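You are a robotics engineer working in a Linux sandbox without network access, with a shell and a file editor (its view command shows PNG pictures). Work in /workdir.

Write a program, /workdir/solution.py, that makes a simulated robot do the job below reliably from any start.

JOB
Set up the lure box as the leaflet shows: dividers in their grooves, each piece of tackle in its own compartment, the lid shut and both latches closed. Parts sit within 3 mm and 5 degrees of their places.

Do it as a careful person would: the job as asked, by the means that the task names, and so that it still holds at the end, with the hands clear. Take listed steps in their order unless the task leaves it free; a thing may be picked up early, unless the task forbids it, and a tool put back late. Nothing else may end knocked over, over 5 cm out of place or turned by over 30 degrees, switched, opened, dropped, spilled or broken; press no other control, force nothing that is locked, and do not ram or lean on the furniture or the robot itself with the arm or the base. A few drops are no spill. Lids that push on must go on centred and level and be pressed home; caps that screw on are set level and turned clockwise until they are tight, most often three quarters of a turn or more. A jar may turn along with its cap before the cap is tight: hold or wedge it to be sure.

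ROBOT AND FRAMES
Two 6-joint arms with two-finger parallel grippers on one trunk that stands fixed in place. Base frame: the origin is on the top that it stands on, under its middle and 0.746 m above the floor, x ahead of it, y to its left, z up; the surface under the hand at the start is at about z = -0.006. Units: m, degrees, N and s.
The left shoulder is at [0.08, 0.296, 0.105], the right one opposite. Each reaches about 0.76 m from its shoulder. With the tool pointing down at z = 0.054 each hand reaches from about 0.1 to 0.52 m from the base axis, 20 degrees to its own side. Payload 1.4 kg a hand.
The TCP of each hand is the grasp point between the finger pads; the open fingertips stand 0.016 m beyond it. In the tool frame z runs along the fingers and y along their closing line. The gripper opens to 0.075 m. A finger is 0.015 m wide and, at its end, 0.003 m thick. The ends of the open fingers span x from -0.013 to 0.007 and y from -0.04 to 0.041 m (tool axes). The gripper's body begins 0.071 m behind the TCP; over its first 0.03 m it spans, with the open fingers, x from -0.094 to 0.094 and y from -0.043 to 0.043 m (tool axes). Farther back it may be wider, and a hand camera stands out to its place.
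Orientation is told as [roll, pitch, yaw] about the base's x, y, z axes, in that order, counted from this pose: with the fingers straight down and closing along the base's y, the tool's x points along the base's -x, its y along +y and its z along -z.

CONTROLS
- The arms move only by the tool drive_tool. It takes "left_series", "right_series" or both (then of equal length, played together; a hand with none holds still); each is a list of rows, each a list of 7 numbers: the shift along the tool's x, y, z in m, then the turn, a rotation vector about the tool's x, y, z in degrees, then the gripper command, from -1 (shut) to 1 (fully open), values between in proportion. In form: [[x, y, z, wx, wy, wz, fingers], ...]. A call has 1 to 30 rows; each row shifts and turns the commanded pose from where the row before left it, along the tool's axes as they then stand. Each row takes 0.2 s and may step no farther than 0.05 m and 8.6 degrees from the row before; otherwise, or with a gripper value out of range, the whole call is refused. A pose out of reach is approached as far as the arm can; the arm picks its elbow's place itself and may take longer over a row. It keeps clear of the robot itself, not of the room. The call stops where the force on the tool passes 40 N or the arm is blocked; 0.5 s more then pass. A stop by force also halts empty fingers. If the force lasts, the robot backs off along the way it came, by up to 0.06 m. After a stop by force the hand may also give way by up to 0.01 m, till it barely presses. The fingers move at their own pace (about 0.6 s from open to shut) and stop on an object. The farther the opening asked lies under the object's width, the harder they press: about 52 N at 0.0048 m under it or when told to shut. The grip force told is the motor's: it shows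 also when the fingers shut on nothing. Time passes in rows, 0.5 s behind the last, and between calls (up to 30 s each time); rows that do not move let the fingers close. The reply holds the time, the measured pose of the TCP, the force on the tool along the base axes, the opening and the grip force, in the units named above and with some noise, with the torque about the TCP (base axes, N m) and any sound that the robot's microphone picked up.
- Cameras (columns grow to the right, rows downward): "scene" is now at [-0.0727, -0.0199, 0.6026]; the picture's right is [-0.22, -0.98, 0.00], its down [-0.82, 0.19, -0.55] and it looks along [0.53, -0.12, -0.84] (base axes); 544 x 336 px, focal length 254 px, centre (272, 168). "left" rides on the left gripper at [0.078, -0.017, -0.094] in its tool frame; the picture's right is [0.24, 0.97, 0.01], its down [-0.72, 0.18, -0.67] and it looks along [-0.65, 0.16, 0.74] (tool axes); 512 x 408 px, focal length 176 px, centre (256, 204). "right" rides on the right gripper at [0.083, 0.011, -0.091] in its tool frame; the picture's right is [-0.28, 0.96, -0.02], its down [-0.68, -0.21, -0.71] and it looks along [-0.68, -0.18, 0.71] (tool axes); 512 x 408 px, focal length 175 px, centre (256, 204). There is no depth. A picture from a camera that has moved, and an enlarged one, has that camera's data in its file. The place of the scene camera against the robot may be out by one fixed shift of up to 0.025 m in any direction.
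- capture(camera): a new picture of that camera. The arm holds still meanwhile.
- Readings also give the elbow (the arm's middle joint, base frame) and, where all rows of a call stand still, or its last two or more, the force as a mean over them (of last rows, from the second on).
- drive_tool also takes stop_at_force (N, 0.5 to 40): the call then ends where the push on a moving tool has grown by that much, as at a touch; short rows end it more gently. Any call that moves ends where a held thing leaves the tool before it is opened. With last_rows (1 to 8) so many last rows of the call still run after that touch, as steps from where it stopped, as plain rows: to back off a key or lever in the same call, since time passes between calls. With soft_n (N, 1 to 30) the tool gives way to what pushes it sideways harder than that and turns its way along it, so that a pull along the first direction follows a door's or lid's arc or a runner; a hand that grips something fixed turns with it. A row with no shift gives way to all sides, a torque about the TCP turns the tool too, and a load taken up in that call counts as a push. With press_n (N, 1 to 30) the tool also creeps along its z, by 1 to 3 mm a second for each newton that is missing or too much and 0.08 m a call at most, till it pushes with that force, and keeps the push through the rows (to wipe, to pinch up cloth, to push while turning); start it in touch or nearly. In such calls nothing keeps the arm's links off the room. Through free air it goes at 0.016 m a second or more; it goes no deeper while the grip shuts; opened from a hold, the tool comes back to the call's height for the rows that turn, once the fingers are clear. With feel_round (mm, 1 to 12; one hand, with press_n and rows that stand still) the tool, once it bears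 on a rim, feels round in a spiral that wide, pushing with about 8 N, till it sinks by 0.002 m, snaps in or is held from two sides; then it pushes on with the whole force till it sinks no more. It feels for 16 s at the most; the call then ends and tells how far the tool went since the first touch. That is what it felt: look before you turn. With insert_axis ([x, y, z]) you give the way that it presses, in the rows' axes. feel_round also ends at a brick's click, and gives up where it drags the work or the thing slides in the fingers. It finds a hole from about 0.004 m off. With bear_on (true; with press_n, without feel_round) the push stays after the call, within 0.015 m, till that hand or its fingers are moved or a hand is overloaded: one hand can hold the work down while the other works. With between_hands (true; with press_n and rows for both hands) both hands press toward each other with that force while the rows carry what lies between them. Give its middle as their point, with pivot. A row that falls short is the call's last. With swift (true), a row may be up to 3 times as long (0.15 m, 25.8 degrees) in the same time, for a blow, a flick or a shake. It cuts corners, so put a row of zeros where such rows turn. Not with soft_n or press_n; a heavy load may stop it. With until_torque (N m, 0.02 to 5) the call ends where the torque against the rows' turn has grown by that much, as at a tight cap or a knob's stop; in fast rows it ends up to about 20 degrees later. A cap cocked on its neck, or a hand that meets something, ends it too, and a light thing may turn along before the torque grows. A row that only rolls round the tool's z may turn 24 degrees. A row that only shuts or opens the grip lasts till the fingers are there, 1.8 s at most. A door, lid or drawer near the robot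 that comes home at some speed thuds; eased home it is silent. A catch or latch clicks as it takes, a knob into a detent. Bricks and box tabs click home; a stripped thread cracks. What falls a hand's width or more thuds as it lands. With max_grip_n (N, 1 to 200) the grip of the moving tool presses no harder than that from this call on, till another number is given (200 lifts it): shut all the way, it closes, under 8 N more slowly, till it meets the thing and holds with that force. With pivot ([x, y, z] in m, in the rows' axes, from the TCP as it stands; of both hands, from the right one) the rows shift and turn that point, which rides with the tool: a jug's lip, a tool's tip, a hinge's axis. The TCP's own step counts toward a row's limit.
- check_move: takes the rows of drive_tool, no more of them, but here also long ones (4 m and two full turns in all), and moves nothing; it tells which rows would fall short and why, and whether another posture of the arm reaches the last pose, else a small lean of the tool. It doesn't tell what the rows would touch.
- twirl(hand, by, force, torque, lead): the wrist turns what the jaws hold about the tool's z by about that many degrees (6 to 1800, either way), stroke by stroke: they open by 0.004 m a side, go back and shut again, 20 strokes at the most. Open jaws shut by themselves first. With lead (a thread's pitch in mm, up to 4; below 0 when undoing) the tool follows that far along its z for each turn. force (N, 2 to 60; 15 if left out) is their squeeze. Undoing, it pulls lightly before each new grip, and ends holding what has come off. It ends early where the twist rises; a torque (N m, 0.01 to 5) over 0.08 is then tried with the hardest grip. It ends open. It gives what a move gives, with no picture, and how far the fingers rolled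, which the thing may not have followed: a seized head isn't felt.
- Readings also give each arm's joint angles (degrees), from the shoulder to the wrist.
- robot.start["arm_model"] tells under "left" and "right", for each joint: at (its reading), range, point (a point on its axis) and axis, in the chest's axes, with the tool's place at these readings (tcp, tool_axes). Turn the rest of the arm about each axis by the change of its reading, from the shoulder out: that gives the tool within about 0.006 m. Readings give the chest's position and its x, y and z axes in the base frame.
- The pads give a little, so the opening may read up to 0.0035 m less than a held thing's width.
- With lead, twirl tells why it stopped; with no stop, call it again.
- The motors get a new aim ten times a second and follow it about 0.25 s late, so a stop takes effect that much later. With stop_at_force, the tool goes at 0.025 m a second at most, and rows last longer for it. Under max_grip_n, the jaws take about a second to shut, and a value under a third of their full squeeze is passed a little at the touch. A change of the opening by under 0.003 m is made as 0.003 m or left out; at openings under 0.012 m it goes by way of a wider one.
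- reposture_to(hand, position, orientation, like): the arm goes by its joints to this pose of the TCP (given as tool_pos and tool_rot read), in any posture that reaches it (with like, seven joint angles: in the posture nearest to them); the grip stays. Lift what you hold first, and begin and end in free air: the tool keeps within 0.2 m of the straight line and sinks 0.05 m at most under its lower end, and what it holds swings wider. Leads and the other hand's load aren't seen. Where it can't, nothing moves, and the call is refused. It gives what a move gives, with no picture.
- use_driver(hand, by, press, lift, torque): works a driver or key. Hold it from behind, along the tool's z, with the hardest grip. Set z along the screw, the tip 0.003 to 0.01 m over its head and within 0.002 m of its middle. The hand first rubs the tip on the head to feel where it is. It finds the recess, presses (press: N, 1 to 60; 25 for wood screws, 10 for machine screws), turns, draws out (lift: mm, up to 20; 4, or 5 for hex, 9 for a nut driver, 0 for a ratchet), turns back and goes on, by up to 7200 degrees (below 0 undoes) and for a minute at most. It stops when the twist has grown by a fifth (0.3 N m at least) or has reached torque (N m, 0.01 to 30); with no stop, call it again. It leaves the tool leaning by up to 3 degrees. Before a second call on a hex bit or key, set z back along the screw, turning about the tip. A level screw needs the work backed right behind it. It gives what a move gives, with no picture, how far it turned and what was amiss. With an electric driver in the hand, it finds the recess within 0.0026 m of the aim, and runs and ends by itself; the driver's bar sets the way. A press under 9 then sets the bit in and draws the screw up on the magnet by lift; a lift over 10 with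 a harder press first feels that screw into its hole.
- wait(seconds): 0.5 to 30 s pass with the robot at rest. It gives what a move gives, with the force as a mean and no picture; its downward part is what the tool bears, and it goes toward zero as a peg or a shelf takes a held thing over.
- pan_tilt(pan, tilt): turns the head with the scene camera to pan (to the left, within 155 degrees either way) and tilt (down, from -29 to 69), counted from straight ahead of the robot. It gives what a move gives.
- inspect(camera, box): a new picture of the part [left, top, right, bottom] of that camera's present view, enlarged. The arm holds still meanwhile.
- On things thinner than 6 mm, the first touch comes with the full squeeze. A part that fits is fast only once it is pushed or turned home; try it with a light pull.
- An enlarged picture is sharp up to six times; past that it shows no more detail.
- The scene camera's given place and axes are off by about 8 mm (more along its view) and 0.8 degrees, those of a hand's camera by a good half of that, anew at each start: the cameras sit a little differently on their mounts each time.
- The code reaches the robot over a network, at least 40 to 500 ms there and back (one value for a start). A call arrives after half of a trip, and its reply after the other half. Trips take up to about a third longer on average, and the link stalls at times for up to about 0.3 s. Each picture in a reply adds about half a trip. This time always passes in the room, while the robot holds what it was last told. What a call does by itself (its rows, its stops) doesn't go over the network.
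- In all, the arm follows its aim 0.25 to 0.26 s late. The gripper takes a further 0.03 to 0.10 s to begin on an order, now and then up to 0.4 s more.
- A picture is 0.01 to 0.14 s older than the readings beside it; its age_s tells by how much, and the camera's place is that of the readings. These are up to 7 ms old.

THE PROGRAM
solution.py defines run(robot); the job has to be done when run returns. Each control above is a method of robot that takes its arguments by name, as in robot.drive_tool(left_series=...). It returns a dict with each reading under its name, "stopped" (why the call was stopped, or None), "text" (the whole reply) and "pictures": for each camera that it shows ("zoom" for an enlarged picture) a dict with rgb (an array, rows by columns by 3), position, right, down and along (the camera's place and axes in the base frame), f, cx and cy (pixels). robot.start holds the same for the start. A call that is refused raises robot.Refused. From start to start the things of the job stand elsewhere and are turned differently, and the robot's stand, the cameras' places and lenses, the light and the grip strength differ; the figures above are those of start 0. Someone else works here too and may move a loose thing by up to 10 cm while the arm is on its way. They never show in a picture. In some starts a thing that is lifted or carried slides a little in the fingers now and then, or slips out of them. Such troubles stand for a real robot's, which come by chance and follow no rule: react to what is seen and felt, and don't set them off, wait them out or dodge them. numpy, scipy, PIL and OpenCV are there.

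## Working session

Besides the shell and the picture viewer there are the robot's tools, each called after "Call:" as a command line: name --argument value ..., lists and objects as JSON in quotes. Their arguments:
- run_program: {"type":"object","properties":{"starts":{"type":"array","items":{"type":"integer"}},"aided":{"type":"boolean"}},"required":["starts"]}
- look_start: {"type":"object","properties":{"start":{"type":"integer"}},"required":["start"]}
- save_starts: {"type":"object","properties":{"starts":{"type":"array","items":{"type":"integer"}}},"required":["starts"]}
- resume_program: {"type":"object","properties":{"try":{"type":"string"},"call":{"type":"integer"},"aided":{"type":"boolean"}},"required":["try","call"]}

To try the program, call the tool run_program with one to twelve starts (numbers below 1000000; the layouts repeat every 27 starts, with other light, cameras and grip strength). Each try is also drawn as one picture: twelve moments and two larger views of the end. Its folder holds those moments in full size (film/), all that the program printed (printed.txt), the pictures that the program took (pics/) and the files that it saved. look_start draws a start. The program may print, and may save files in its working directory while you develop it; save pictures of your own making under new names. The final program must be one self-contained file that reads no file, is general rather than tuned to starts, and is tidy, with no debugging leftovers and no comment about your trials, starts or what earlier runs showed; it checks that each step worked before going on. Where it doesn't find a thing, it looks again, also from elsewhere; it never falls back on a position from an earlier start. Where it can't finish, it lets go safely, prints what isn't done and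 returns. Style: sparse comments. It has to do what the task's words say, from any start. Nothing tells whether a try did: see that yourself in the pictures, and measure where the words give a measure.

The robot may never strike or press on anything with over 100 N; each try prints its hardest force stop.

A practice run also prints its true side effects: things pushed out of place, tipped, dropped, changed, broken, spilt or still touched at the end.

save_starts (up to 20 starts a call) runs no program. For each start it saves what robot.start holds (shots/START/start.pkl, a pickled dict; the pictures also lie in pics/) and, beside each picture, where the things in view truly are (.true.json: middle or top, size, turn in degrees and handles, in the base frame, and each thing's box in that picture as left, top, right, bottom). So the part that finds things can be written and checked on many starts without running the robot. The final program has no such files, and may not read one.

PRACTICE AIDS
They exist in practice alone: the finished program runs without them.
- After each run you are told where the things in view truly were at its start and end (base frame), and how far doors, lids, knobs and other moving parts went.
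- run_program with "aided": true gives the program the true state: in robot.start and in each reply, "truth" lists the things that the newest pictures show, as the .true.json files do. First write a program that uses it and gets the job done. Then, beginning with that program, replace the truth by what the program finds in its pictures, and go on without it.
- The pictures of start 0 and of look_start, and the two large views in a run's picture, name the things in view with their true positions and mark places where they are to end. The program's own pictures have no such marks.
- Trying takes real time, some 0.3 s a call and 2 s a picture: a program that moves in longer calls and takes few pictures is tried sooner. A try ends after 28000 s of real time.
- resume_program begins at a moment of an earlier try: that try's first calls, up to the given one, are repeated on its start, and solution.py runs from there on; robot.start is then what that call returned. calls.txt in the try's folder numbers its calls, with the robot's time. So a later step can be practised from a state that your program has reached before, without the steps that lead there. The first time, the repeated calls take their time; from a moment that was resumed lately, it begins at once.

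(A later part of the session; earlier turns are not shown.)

View /tmp/a.png

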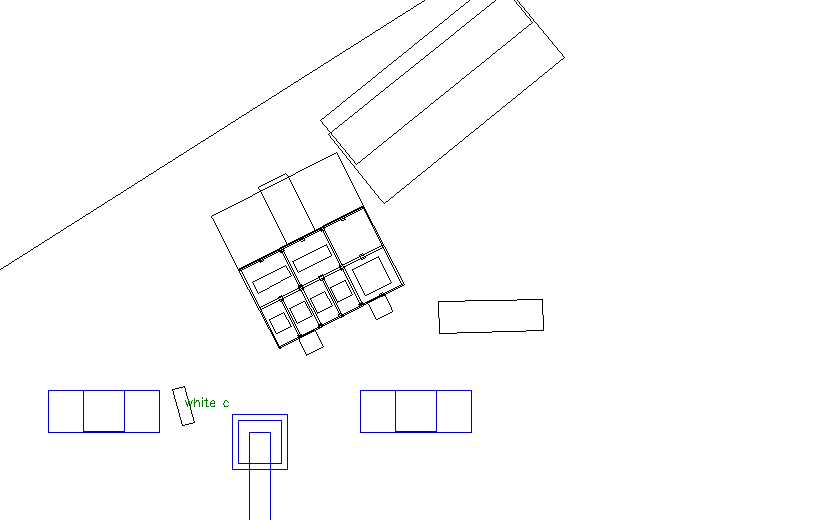

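```bash
cd /workdir; wc -l dev/p*.py; cat dev/mk.sh dev/final.sh
```

```text
   175 dev/p0_core.py
   110 dev/p1_body.py
   102 dev/p2_see.py
   152 dev/p3_lines.py
   445 dev/p4_rig.py
   209 dev/p5_find.py
    89 dev/p5_match.py
   434 dev/p6_scene.py
   251 dev/p7_plan.py
   709 dev/p8_job.py
    22 dev/p9_run.py
    38 dev/probe2.py
  2736 total
#!/bin/sh
cd /workdir; cat dev/p[0-9]_*.py dev/dbg.py dev/logwrap.py dev/$1.py > solution.py; python3 -m pyflakes solution.py 2>/dev/null; python3 -c "import solution"
#!/bin/sh
cd /workdir; cat dev/p[0-9]_*.py | grep -v '^ *log(\|#D$' > solution.py; python3 -c "import solution"; wc solution.py
```

```bash
cd /workdir; cat dev/p7_plan.py
```

```text
# ---------------------------------------------------------------- choosing grasps

PAD = np.array([-0.001, 0.0, TIP - 0.005])
TILTS = (0, -8, -15, -22, -30, -36, -42, -43.5, -45, -48, -51, 10, 20, 30, 40)
Hold = namedtuple('Hold', 'merit arm tilt lean yaw out')


def leeway(way):
    """The degrees by which these joint settings stay off the joints' limits and off the stretched elbow."""
    return np.minimum(np.array(way) - Q_LOW - [0, 0, 19, 0, 0, 0], Q_HIGH - way).min()


def grasp(thing, T, hold):
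    """The tool's pose for a hold on the thing at T. The flattest holds, for the farthest reach, stay short of its middle."""
    R = rz(hold.yaw) @ rx(hold.lean) @ DOWN @ ry(hold.tilt)
    low = ((FINGER[:, :3] - PAD) @ (R[2] * [1, 0, 1]) - FINGER[:, 3]).min() - abs(R[2, 1]) * (thing.width + thing.slack) / 2
    short = ramp(hold.tilt, -42, -45) * (0.003 + 0.2 * thing.width) * unit(R[:, 2] * [1, 1, 0])
    return T @ pose(max(thing.grip, 0.0025 - low) * UP - R @ PAD - short, R)


def offset_in(tool, G):
    """How far a thing sits off its hold when the fingers close at tool instead of G; they centre it on their line."""
    miss = inv(tool) @ G
    return pose(miss[:3, 3] * [1, 0, 1], rot(rotvec(miss[:3, :3]) * [0, 1, 0]))


def rated(thing, T, hold, space, boxed):
    """The hold with its merit (about the clearance in mm) and its way out, or None where it is impossible."""
    G, best = grasp(thing, T, hold), None
    q = hold.arm.solve(G, 2)
    room, own = (-1, -1) if q is None else space.gaps(q)
    if T[2, 2] < 0.96:
        room = min(room, 3 * ((moved(G, space.hand) @ [0, 0, 1, -1]).min() - apply(T, thing.grip * UP)[2] + thing.grip - 0.002))
    if min(room, own) < -0.001:
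        return None
    ways = [0.035 * UP] if isinstance(thing, Divider) and not boxed else [0.05 * UP, 0.045 * unit(UP - 2 * G[:3, 2]) + 0.007 * UP][:2 - boxed]
    for out in ways:
        above = hold.arm.solve(shifted(G, out), 2)
        if above is not None:
            least, own_least = np.minimum((room, own), space.gaps(above))
            limit = min(leeway([q, above]), 10)
            merit = (1000 * min(3 * least + 0.004 if boxed else least, 0.012, own_least / 2, 0.0015 * limit) +
                     0.2 * limit - 0.03 * abs(hold.tilt) - 0.15 * abs(hold.lean) - 2 * ramp(hold.tilt, -42, -45) - ramp(q[2], 48, 28))
            if min(least, own_least) > -0.001 and (best is None or merit > best.merit + 0.5):
                best = hold._replace(merit=merit, out=out)
    return best


def grip_space(scene, thing, arm, boxed):
    """The free space for a hand at the thing. Nothing else may come between the fingers with a piece of tackle."""
    width = min(OPEN, thing.width + (0.006 if boxed else thing.slack))
    span = beads(*([PAD[0], side * (width / 2 - 0.003), PAD[2], 0.003] for side in (-1, 1)), 11) if thing in scene.tackle else None
    return scene.space(arm, width, span, [thing], dip=0.02, planning=True)


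def much_alike(a, b):
    return a.arm is b.arm and abs(a.tilt - b.tilt) < 10 and abs(wrap(a.yaw - b.yaw)) < 20


def holds(scene, thing, T, boxed, styles=None):
    """All holds on the thing at T, best first; those that have failed count less. A style is (arm, tilt, lean)."""
    styles = styles or list(itertools.product(scene.rig.able, TILTS, thing.leans))
    spaces = {arm: grip_space(scene, thing, arm, boxed) for arm in {style[0] for style in styles}}
    found = [rated(thing, T, Hold(0, *style, yaw, None), spaces[style[0]], boxed) for style in styles for yaw in thing.yaws]
    found = [hold._replace(merit=hold.merit - 1.5 * sum(much_alike(hold, other) for other in thing.failed)) for hold in found if hold]
    return sorted(found, key=lambda hold: -hold.merit)


def styles_of(found, count):
    """The best few styles of each arm among these holds."""
    styles = list(dict.fromkeys(hold[1:4] for hold in found))
    return [s for k, s in enumerate(styles) if sum(better[0] is s[0] for better in styles[:k]) < count]


def top(found):
    return found[0][0] if found else -np.inf


def pairs(thing, firsts, lasts):
    """(merit, first, last) for the holds at two places that are one and the same in the hand, best first."""
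    def kind(hold):
        return hold[1:4 if thing.alike else 5]

    best = {kind(hold): hold for hold in reversed(lasts)}
    found = [(a, best[kind(a)]) for a in firsts if kind(a) in best]
    return sorted([(min(a.merit, b.merit) + 0.1 * (a.merit + b.merit) - 3 * (not a.arm.calibrated), a, b) for a, b in found],
                  key=lambda leg: -leg[0])


def stopover(scene, thing, firsts, lasts, spots):
    """A place on the table where the thing can be taken anew: (merit, the legs that lead there, its pose)."""
    styles, (P, room), best = [styles_of(firsts, 4), styles_of(lasts, 3)], spots, (-np.inf, [], None)
    if not (firsts and lasts):
        return best
    start = firsts[0].arm.T if scene.where(thing) is None else scene.where(thing)
    cost = 0.08 * (norm(P - start[:3, 3], axis=1) + norm(P - scene.B[:3, 3], axis=1)) - np.minimum(room, 0.11)
    for hold in (max(found, key=lambda hold: hold.merit + 3 * hold.arm.calibrated) for found in (firsts, lasts)):
        cost += 4 * (norm(P[:, :2] - ARM_BASE[hold.arm.side][:2], axis=1) - 0.33 + 0.003 * hold.tilt) ** 2
    for k in range(min(len(P), 70)):
        p = P[np.argmin(cost)]
        cost += 0.1 * np.exp(-(norm(P - p, axis=1) / 0.025) ** 2)
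        for yaw in [0] if thing.alike else range(0, 360, 30):
            S = pose(p, rz(yaw))
            there = pairs(thing, firsts, holds(scene, thing, S, False, styles[0]))
            onward = there and pairs(thing, holds(scene, thing, S, False, styles[1]), lasts)
            if onward:
                merits = top(there), top(onward)
                best = max(best, (0.9 * min(merits) + 0.1 * max(merits), there, S), key=lambda found: found[0])
        if best[0] > min(top(firsts), top(lasts)) - 0.2 * k:
            break
    return best


# ---------------------------------------------------------------- sliding the box or the rack

Slide = namedtuple('Slide', 'merit goal handle hold in_the_way')


def poses_around(T, reach, step, turns):
    """Poses near T, each with the length of the way there."""
    steps = np.arange(-reach, reach + 1e-6, step)
    return [(np.hypot(x, y) + 0.002 * abs(a), nudged(T, [x, y, 0, 0, 0, rad(a)])) for x in steps for y in steps for a in turns]


def best_slide(scene, body, goals, worth, view, movable):
    """The best slide of a body to one of the goals (cost, pose); worth(scene) rates the outcome, up to 10.

    Only the movable tackle may be in its way.
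    """
    start, outline = scene.pose_of(body), OUTLINES[body]
    loose = [t for t in scene.dividers + scene.tackle if t.T is not None]
    solids = Solids([t.solid(t.T) for t in loose] + scene.supposing(body, pose(9 * UP)).blocks(loose) + FRAME)
    view, options = scene.mask(view, [(T, half + 0.01, r) for T, half, r in scene.blocks()]), []
    needed = np.minimum(solids.distances(apply(start, outline[:, :3])).min(1) - 0.002, 0.016)
    for cost, goal in goals:
        swept = np.vstack([apply(T, outline[:, :3]) for T in between(start, goal, 7)[1:]])
        hit = solids.distances(swept).min(1) < needed
        in_the_way = list(itertools.compress(loose, hit))
        if not hit[len(loose):].any() and all(t in movable for t in in_the_way):
            strange = (gather([view], 'pale', swept[swept[:, 2] < scene.z + 0.03], 1.0) < 0.3).mean()
            options.append((cost + 0.15 * len(in_the_way) + 2 * strange, goal, in_the_way))
    best = Slide(-12, None, None, None, None)
    for cost, goal, in_the_way in sorted(options, key=lambda option: option[0]):
        if 10 - 30 * cost <= best.merit:
            break
        merit = min(worth(scene.supposing(body, goal)), 10) - 30 * cost
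        for k, handle in enumerate(HANDLES[body]):
            if merit - 0.1 * k <= best.merit:
                break
            found = None
            for there in (scene.supposing(body, T) for T in between(start, goal, 3)):
                here = holds(there, handle, there.where(handle), body == 'box', found and styles_of(found, 20))
                found = here if found is None else [first._replace(merit=m) for m, first, _ in pairs(handle, found, here)]
                if not found:
                    break
            if merit - 0.1 * k + min(top(found) - 7, 0) > best.merit:
                best = Slide(merit - 0.1 * k + min(top(found) - 7, 0), goal, handle, found[0], in_the_way)
    return best if best.hold else None


# ---------------------------------------------------------------- strokes for the lid and the latches

CAGE, CAGE_DEPTH, PINCH = 0.06, 0.02, 0.045
Stroke = namedtuple('Stroke', 'merit arm style')


def fingertips(B, point, lean, yaw, tilt):
    """The tool's pose with the fingertips' middle at a point of the box."""
    R = rx(lean) @ ry(tilt) @ rz(yaw) @ DOWN
    return B @ pose(point - TIP * R[:, 2], R)


def lid_stroke(B, x, first_lean, last_lean, yaw, tilt, end=0):
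    """Comes down over the lid's edge with open fingers, and takes it along to the angle end."""
    poses = []
    for angle in np.arange(LID_OPEN + 4, end, -5):
        lean = np.interp(angle, [20, LID_OPEN], [last_lean, first_lean])
        aside = (CAGE / 2 - 0.002) * np.clip((90 - angle) / 20, -1, 1)
        tips = apply(lid_frame(pose(), angle), [x, -LID, 0.002]) + rx(lean) @ [0, aside, -CAGE_DEPTH]
        poses.append(fingertips(B, tips + max(0, BOX[2] + 0.004 + np.sin(rad(lean)) * CAGE / 2 - tips[2]) * UP, lean, yaw, tilt))
    away = [shifted(poses[-1], B[:3, :3] @ d) for d in ([0, -0.022, 0.002], [0, -0.025, 0.025])]
    return [shifted(poses[0], 0.04 * B[:3, :3] @ rx(first_lean) @ UP)] + poses + away * (end == 0)


def lid_styles():
    lid, hand = Solids([lid_block(pose(), 90), tab_block(pose(), 90)]), np.vstack([PALM, HEEL, *STALK.values()]) * [1, 0, 1, 1]
    for x, yaw, tilt in itertools.product((-0.118, 0.118, -0.082, 0.082, -0.046, 0.046), (0, 180), range(-60, 61, 10)):
        if lid.clearance(moved(fingertips(pose(), apply(lid_frame(pose(), 90), [x, CAGE_DEPTH - LID, 0]), 0, yaw, tilt), hand)) > 0.006:
            for first, last in itertools.product((-20, -35, -5, 10), (35, 20, 5, -10)):
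                yield 0.08 * abs(tilt) + 0.08 * abs(first + 20) + 0.25 * (35 - last), (x, first, last, yaw, tilt)


def latch_stroke(B, x, lean, yaw, tilt):
    """Swings a latch up against the lid with the back of the shut fingers."""
    poses, thickness = [], 0.002 + 0.004 * abs(np.sin(rad(yaw)))
    for angle in np.linspace(LATCH_OPEN, 7, 10):
        lip = apply(latch_frame(pose(), x, angle), [0, -0.009, 0.0295])
        poses.append(fingertips(B, lip - rx(lean) @ [0, thickness, np.interp(angle, [7, 50], [0.01, 0.015])], lean, yaw, tilt))
    out = -B[:3, 1]
    return ([shifted(poses[0], 0.014 * out + 0.04 * B[:3, :3] @ rx(lean) @ UP), shifted(poses[0], 0.011 * out)] + poses +
            [shifted(poses[-1], 0.008 * out), shifted(poses[-1], 0.01 * out + 0.035 * UP)])


def pinch_stroke(B, x, lean, yaw, tilt):
    """Sets one finger on the lid and the other before the latch."""
    T = fingertips(B, np.array([x, -0.063, LID_TOP]) - rx(lean) @ [0, PINCH / 2, 0], lean, yaw, tilt)
    return [shifted(T, 0.035 * B[:3, :3] @ rx(lean) @ UP), T]


def bearing(B, T):
    """The fingertip that is on the lid in a pinch."""
    return np.array([0, np.sign(T[:3, 1] @ B[:3, 1]) * PINCH / 2, TIP])


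def latch_styles(x, leans=(25, 15, 5, -5), yaws=range(0, -181, -30)):
    for lean, yaw, tilt in itertools.product(leans, yaws, range(-40, 41, 10)):
        yield 0.15 * abs(tilt) + 0.4 * abs(lean - leans[0]) + 2 * abs(np.sin(rad(yaw))), (x, lean, yaw, tilt)


def pinch_styles(x):
    return latch_styles(x, (21, 16, 11, 6, 2), (0, 180))


def strokes(scene, stroke, styles, width, skip):
    """The ways to make a stroke, best first. A style is (cost, the stroke's arguments)."""
    found, styles = [], sorted(styles)
    for arm in scene.rig.able:
        space = scene.space(arm, width, skip=skip, dip=0.02, planning=True)
        for cost, style in styles:
            merit = 22 - cost - 6 * (not arm.calibrated)
            if len(found) > 5 and merit < found[5].merit:
                break
            poses = stroke(scene.B, *style)
            poses = poses[:-1:1 + len(poses) // 10] + poses[-1:]
            way = list(itertools.takewhile(lambda q: q is not None, (arm.solve(T, 3) for T in poses)))
            if len(way) == len(poses):
                room, own = np.min([space.gaps(q) for q in way], axis=0)
                if stroke is pinch_stroke:
                    own = min(own, 2 * guard_gap(arm.side, way[-1] - arm.errors + arm.give(way[-1], bearing(scene.B, poses[-1]), -31 * UP)))
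                if min(room, own) > 0:
                    merit += 1000 * min(room, own / 2, 0.002 * leeway(way), 0.02) + 0.1 * min(leeway(way), 20) - 22
                    found = sorted(found + [Stroke(merit, arm, style)], key=lambda s: -s.merit)
    return found


def latch_room(scene):
    """How well the arms get at the latches."""
    return min(top(strokes(scene, stroke, styles(x), width, ['lid', x]))
               for x in LATCHES for stroke, styles, width in ((latch_stroke, latch_styles, 0), (pinch_stroke, pinch_styles, PINCH)))
```

```bash
cd /workdir; sed -n 1,380p dev/p8_job.py
```

```text
# ---------------------------------------------------------------- the job

class Job:
    def __init__(self, robot):
        self.rig = Rig(robot)
        self.scene, self.known, self.arms = Scene(self.rig), self.rig.known, self.rig.arms
        self.overview, self.homes, self.fitted, self.begun = None, {}, {}, set()
        self.held, self.hold, self.origin, self.offset = None, None, None, pose()

    # moving about

    def go(self, arm, goal):
        """Moves through free air to a tool pose or to joint angles."""
        if arm.adrift:
            self.travel(arm, arm.parked)
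            arm.anchor()
        self.travel(arm, goal if np.ndim(goal) == 1 else arm.solve(goal, -1))

    def travel(self, arm, q):
        load = moved(inv(grasp(self.held, pose(), self.hold)), self.held.balls) if self.held and self.hold.arm is arm else None
        for _ in range(6):
            space = self.scene.space(arm, max(arm.width, arm.opening), load, dip=-0.017)
            if space.gaps(arm.q)[0] < 0:
                arm.glide(shifted(arm.T, 0.03 * unit(UP - arm.T[:3, 2])))
            way = None if q is None else space.route(arm.q, q, 0.028) or space.route(arm.q, q, 0.012, arm.trail)
            if way is None:
                break
            stopped = arm.follow(way[1:], 0.04 if load is None else 0.03, rest=3)
            log('go', arm.side, q.round(), len(way), stopped)
            if not stopped:
                arm.trail = (arm.trail + way)[-60:]
                return
            if stopped != BARRED:
                raise Trouble('the %s arm was stopped: %s' % (arm.side, stopped))
        if way is None and q is not None and q is not arm.parked:
            arm.shunned.append(q)
        raise Trouble('there is no free way for the %s arm' % arm.side)

    def raise_arms(self):
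        for arm in self.arms.values():
            T, turn = arm.T, rz(arm.q[0])
            lifts = [arm.solve(pose(T[:3, 3] + 0.05 * UP, turn @ ry(-a) @ turn.T @ T[:3, :3])) for a in (0, 10, 20, 30)]
            arm.follow([q for q in lifts if q is not None][:1] + [np.r_[arm.q[0], RAISED], arm.parked])
        return True

    def park(self, but=None):
        for arm in self.arms.values():
            if arm is not but and np.abs(arm.q - arm.parked).max() > 5:
                self.go(arm, arm.parked)

    def use(self, arm):
        self.park(but=arm)
        if not arm.calibrated:
            self.calibrate(arm)

    # looking about

    def face(self, point, turn=0.0, tilt=58.0):
        return self.rig.turn_head(deg(np.arctan2(point[1], point[0] + 0.16)) + turn, tilt)

    def box_outline(self, scale=1.1):
        return corners(block(self.scene.B, -scale * BOX * [1, 1, 0], scale * BOX))

    def find_box(self):
        """Looks for the box with the head; once it is known, near where it was. Returns the view of it."""
        scene, views, first = self.scene, [], self.overview is None
        before = scene.B
        self.park()
        for turn in (0, -40, 40, -80, 80) if first else (0, -25, 25):
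            views.append(self.rig.turn_head(turn - 15, 52) if first else self.face(before[:3, 3], turn))
            rough = scene.find_box(views, [0.25, 0, 0], 0.9) if first else scene.find_box(views, before[:3, 3], 0.2)
            if rough is None:
                continue
            view = self.face(rough[:3, 3])
            again = scene.find_box([view], rough[:3, 3], 0.35 if first else 0.2)
            T = rough if again is None else again
            self.known.reset_box(T if first or T[:3, 0] @ before[:3, 0] > 0 else T @ pose(R=rz(180)))
            near = self.rig.close_up(view, self.box_outline(1.2))
            if not first:
                self.sight_lid(near)
            if self.known.learn_box(near, scene.bands, 0.02, 0.3) > 0.3:
                view.T = self.known.camera(view)
                return view
            self.known.reset_box(before)
        raise Trouble('the lure box is not to be seen')

    def survey(self):
        scene, views = self.scene, [self.find_box()]
        self.overview = self.rig.close_up(views[0], ring(0.5, 0) + scene.B[:3, 3], 9)
        views += [self.face(scene.B[:3, 3], 45, 55), self.face(scene.B[:3, 3], 0, 35)]
        if not scene.find_furniture(views):
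            scene.find_furniture(views + [self.face(scene.B[:3, 3], -35, 40)])
        self.face(scene.B[:3, 3])
        self.calibrate(self.arms['right'])
        self.overview.T = self.known.camera(self.overview)
        self.locate(scene.tackle + ['rack'], [self.overview])
        return True

    def viewpoints(self, arm, points, count, share=0.85):
        """Joint settings from which the hand's camera sees these points."""
        rng, space, mount = np.random.default_rng(0), self.scene.space(arm, OPEN), self.known.hand_camera(arm.side)
        view, middle, found = View(self.rig.lenses[arm.side], arm.T @ mount), points.mean(0), []
        for part in arm.parts()[:6]:
            view.hide(part)
        screens = [lid_block(self.scene.B, self.scene.lid)] * (self.scene.lid > 0) + FRAME
        for far in np.maximum(np.linspace(0.14, 0.5, 15000), 0.27):
            eye = middle + rng.uniform([-far, -far, far / 2], [far, far, far / 2 + 0.16])
            R = rot(rng.normal(size=3) * [0.45, 0.45, 0]) @ rz(rng.uniform(0, 360)) @ DOWN
            view.T = pose(eye, R @ mount[:3, :3])
            if R[2, 2] < -0.55 and view.shows(view.project(points), 5).mean() >= share:
                q = arm.solve(view.T @ inv(mount), 5)
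                if q is not None and not behind(middle[None], eye, screens)[0] and space.clearance(q) > 0.035:
                    found.append(q)
            if len(found) >= (count if far < 0.28 else count / 3):
                break
        return found

    def calibrate(self, arm):
        """Looks at the box from many sides, which tells the errors of the arm's joints and of its camera."""
        options, before, bands = self.viewpoints(arm, self.box_outline(), 60), copy.deepcopy(self.known), self.scene.bands
        views, fits = [], []
        for _ in range(min(14, len(options))):
            spread = [min([norm((q - view.q) * [1, 1.5, 1.5, 1, 1, 0.4]) for view in views] or [-norm(q - arm.q)]) for q in options]
            try:
                self.go(arm, options.pop(int(np.argmax(spread))))
            except Trouble:
                continue
            views.append(self.rig.close_up(self.rig.wide(arm.side), self.box_outline(1.12 if any(fits) else 1.35)))
            fits.append(self.known.learn_next(views[-1], bands, np.count_nonzero(fits)))
            if np.count_nonzero(fits) == 8:
                break
        log('cal', np.array(fits))
        # A first view that fits the wrong edges spoils the others, so other orders are tried too.
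        for first in (2, 4, 6) * any(fit < 0.47 for fit in fits):
            other, again = copy.deepcopy(before), []
            for view in views[first:] + views[:first]:
                again.append(other.learn_next(view, bands, np.count_nonzero(again)))
            log('cal', np.array(again))
            if sum(again) > sum(fits):
                self.known.x, self.known.cov, fits = other.x, other.cov, again
        if np.count_nonzero(fits) < 4:
            if arm.side == 'left':
                self.rig.able.remove(arm)
            raise Trouble('the %s hand gets no good view of the box' % arm.side)
        arm.calibrated = True

    def look_over(self):
        """A fine view of the table with the arms out of the way; the last such view while something is held."""
        if not self.held:
            self.park()
            self.overview = self.rig.close_up(self.face(self.scene.B[:3, 3]), ring(0.5, 0) + self.scene.B[:3, 3], 4)
            self.scene.refresh(self.overview)
        return self.overview

    def look_into_box(self):
        scene, arm = self.scene, self.arms['right']
        self.use(arm)
        points = apply(scene.B, lattice(np.linspace(-0.13, 0.13, 6), [-0.07, 0, 0.07], [0.025]))
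        self.go(arm, min(self.viewpoints(arm, points, 40, 1.0) or [arm.q],
                         key=lambda q: norm((arm.tool(q) @ self.known.mount[arm.side])[:3, 3] - scene.B[:3, 3] - 0.27 * UP)))
        wide = self.rig.wide(arm.side)
        if not self.sight_box(wide):
            self.find_box()
            raise Trouble('the box is not where it was')
        return wide

    def look_around(self, centre):
        """Views of the table from the head, then from a hand for what the head has not seen, beginning near centre."""
        yield self.rig.close_up(self.face(centre), ring(0.17, 0) + centre, 2)
        self.park()
        P = lattice(np.arange(-0.05, 0.8, 0.04), np.arange(-0.8, 0.45, 0.04), [self.scene.z + 0.015])
        box = [block(self.scene.B, BOX * [-1, -1, 0], BOX), lid_block(self.scene.B, self.scene.lid)]
        P = P[self.scene.open_to(P, 0.015, box) & (norm(P - ARM_BASE['right'], axis=1) < 0.8)]

        def unseen(view, radius):
            return P[behind(P, view.T[:3, 3], box) | ~view.shows(view.project(P[:, None] + ring(radius, 0, 6))).all(1)]

        for turn in (-45, 40, 0):
            view = self.rig.close_up(self.face(self.scene.B[:3, 3], turn, 60), P, 4)
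            yield view
            P = unseen(view, 0.03) if turn else P
        for _ in range(8):
            crowd = (norm(P[:, None] - P, axis=2) < 0.1).sum(1)
            target = P[np.argmax(np.minimum(crowd, 12) * np.exp(-norm(P - centre, axis=1) / 0.25))] if len(P) else centre
            for arm in self.rig.able:
                options = self.viewpoints(arm, ring(0.1, 0) + target, 12)
                if options:
                    self.use(arm)
                    self.go(arm, min(options, key=lambda q: norm((arm.tool(q) @ self.known.mount[arm.side])[:2, 3] - target[:2])))
                    view = self.rig.close_up(self.rig.wide(arm.side), ring(0.25, 0) + target, 4)
                    yield view
                    P = unseen(view, 0.02)
                    break
            P = P[norm(P - target, axis=1) > 0.05]

    def locate(self, things, views=()):
        """Finds pieces of tackle, or the 'rack', anywhere on the table; first those that might pass for others."""
        scene, missing = self.scene, sorted(things, key=lambda t: getattr(t, 'mark', None) not in ('pink', 'orange'))
        last = scene.rack if missing == ['rack'] else missing[0].T
        for view in itertools.chain(views, self.look_around((scene.B if last is None else last)[:3, 3])):
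            missing = [t for t in missing if not (scene.find_rack([view], scene.B[:3, 3], 0.65) if t == 'rack' else
                                                  scene.find_tackle(t, [view], scene.B[:3, 3], 0.8))]
            if not missing:
                break
        self.face(scene.B[:3, 3])
        return not missing

    def sight_box(self, view, hidden=()):
        """Follows the box, which slides easily."""
        seen, known, bands = view.without(hidden), self.known, self.scene.bands
        known.loosen_box(0.001, 0.4)
        bumped = copy.deepcopy(known)
        bumped.loosen_box(0.006, 2.5)
        before = self.scene.B  #D
        far = bumped.learn_box(seen, bands, 0.015)
        near = known.learn_box(seen, bands, 0.004, max(0.4, far - 0.04))
        if far > 0.4 and near <= max(0.4, far - 0.04):
            known.x, known.cov = bumped.x, bumped.cov
        log('box', view.camera, near, far, local(before, self.scene.B))
        view.T = seen.T
        return max(near, far) > 0.4

    def sight_lid(self, view):
        """Tells a shut lid from an open one by the edges that fit better."""
        opened, shut = (self.known.learn_box(view, bands, 0.015, np.inf) for bands in (box_bands, shut_box_bands))
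        log('lid', opened, shut)
        self.scene.lid = 0.0 if shut > opened else LID_OPEN

    # taking and placing

    def take(self, thing, hold):
        """Closes the fingers on the thing, unless a closer look shows it in its place. Returns whether they did."""
        arm = hold.arm
        self.use(arm)
        arm.opening = opening = min(OPEN, thing.width + (thing.slack if thing.seat is None else 0.007))
        self.go(arm, shifted(grasp(thing, self.scene.where(thing), hold), hold.out))
        thing.failed += (hold,)
        G, share = self.aim_at(thing, hold), 0.85
        if thing.done:
            return False
        if thing.T is not None:
            arm.glide(shifted(G, 0.6 * hold.out), rest=3)
            G, share = self.aim_at(thing, hold), 0.5
        stopped = arm.glide(shifted(G, share * hold.out), G, step=0.008)
        miss = np.inf if stopped or apart(arm.T, G) > 0.009 else arm.settle(G, 0.001, 3)
        if miss < 0.005:
            arm.set_fingers(0, thing.squeeze)
        log('gripped', stopped, miss, arm.width * 1000, self.rig.reply[arm.side + '_wrist_force'])
        if not arm.has(thing):
            arm.set_fingers(opening)
            arm.glide(shifted(G, hold.out))
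            arm.adrift |= miss > 0.005
            raise Trouble('the fingers did not get hold of the %s' % thing.name)
        self.offset, thing.failed = offset_in(arm.T, G), ()
        return True

    def aim_at(self, thing, hold):
        """Returns the tool's pose for the hold after a look at the thing, provided that the hold still suits it."""
        before, boxed = self.scene.where(thing), thing.seat is not None
        self.sight(thing, hold.arm)
        T = self.scene.where(thing)
        again = rated(thing, T, hold, grip_space(self.scene, thing, hold.arm, boxed), boxed)
        log('take', thing.name, hold.merit, hold.arm.side, hold[2:5], again and again.merit, 'moved', local(before, T), check(self, thing, T))
        if apart(before, T) > 0.015:
            thing.failed = thing.failed[:-1]
        if not thing.done and (again is None or again.merit < min(hold.merit - 2, 6) or apart(before, T) > 0.015):
            raise Trouble('the %s is not where it was' % thing.name)
        return grasp(thing, T, hold)

    def sight(self, thing, arm):
        """Measures a thing below the hand."""
        scene, T, wide = self.scene, self.scene.where(thing), self.rig.wide(arm.side)
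        if thing.slot is not None:
            scene.refresh(wide)
            if not scene.sight_rack([wide]):
                self.locate(['rack'], [wide])
                raise Trouble('the dividers are not where they were')
            return
        if isinstance(thing, Handle):
            if not self.sight_box(wide):
                self.find_box()
            return
        if thing.seat is not None:
            self.sight_box(wide)
            if self.sight_seat(thing, wide) <= thing.fair:
                thing.seat = None
                raise Trouble('the %s is not where it was' % thing.name)
            return
        scene.refresh(wide, but=thing)
        near = self.rig.close_up(wide, moved(T, thing.balls + [0, 0, 0, 0.02]))
        seen, quality = scene.fit_lying(thing, [near], T)
        log('sight', quality)
        if quality < thing.good and (scene.find_tackle(thing, [near], T[:3, 3], 0.04, quality) or
                                     scene.find_tackle(thing, [wide], T[:3, 3], 0.15, quality + 0.1)):
            return
        if quality > thing.fair:
            thing.T = scene.fit_depth(thing, near, seen, quality)
        else:
            self.locate([thing])
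            raise Trouble('the %s is not where it was' % thing.name)

    def lift(self, thing, hold):
        G = grasp(thing, self.scene.where(thing), hold)
        self.held, self.hold, self.origin = thing, hold, self.scene.where(thing)
        thing.T = thing.seat = thing.slot = None
        hold.arm.glide(shifted(G, hold.out))
        self.keep(thing, hold.arm)

    def keep(self, thing, arm):
        """Makes sure that the thing is still in the hand."""
        if arm.width < 0.0006:
            log('LOST', thing.name, arm.width, self.rig.reply['text'][-300:])
            self.held = None
            raise Trouble('the %s slipped from the fingers' % thing.name)

    def put_aside(self, thing, hold):
        """Sets the held thing down on the table, to be taken anew."""
        scene, boxed = self.scene, self.scene.in_box(self.origin)
        _, legs, stop = stopover(scene, thing, *self.ends(thing), scene.free_spots(self.overview)) if boxed else (0, [[hold]], self.origin)
        if legs:
            self.set_down(thing, legs[0][-1], stop)

    def recover(self, thing):
        """Looks for a thing that has got lost, in the box and then on the table. Returns whether it was found."""
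        wide, scene, thing.seat = self.look_into_box(), self.scene, thing.place
        if thing in scene.tackle:
            thing.seat = inv(scene.B) @ scene.find_in_box(thing, self.rig.close_up(wide, self.box_outline(1), 4))
        if self.sight_seat(thing, wide) > thing.good:
            return True
        thing.seat, thing.done = None, False
        if thing in scene.tackle and not self.locate([thing]):
            # It may have been taken for another piece.
            loose = [t for t in scene.tackle if t.seat is None]
            for t in loose:
                t.T = None
            self.locate([thing], [self.look_over()])
            self.locate(loose, [self.overview])
        return thing.T is not None

    def bring(self, thing, hold, T):
        """Carries the held thing to just above the pose T."""
        try:
            self.go(hold.arm, shifted(grasp(thing, T, hold), hold.out))
        finally:
            self.keep(thing, hold.arm)

    def sight_held(self, thing, hold, over_box):
        """Measures how the thing sits in the fingers, and the box if it is below. Returns False if the box has gone."""
        arm, G = hold.arm, grasp(thing, pose(), hold)
        before = arm.T @ self.offset @ inv(G)
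        near, load = moved(before, thing.balls + [0, 0, 0, 0.015]), [thing.solid(before)]
        wide = self.rig.wide(arm.side)
        if over_box and not self.sight_box(wide, load):
            self.find_box()
            return False
        views = [self.rig.close_up(wide, near)]
        if over_box:
            views.append(self.rig.close_up(self.rig.wide('scene'), np.vstack([near[:, :3], self.box_outline()]), 2))
            if not self.sight_box(views[1], load):
                views.pop()
        T, quality = self.scene.fit_held(thing, views, before, arm.T @ pose(PAD))
        log('held', quality, local(before, T), check(self, thing, T))
        if quality > thing.fair:
            self.offset = inv(arm.T) @ T @ G
        if thing in self.scene.tackle and abs(rotvec(self.offset[:3, :3])[1]) > rad(9):
            turned = min((hold._replace(tilt=tilt) for tilt in TILTS), key=lambda h: norm(gap(arm.T, grasp(thing, T, h))[3:]))
            if turned.tilt != hold.tilt:
                self.hold, self.offset = turned, inv(arm.T) @ grasp(thing, T, turned)
                raise Trouble('the %s has turned in the fingers' % thing.name)
        return True

    def sight_seat(self, thing, wide, within=0.0017):
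        """Measures a thing in the box. Returns how well its outline fits."""
        scene, T = self.scene, self.scene.where(thing)
        near = self.rig.close_up(wide, moved(T, thing.balls + [0, 0, 0, 0.015]))
        if isinstance(thing, Divider):
            T, quality = scene.outline(thing, [near], T, [0.001, 0.0005, 0.002, 0.01, 0.01, 0.02])
        else:
```

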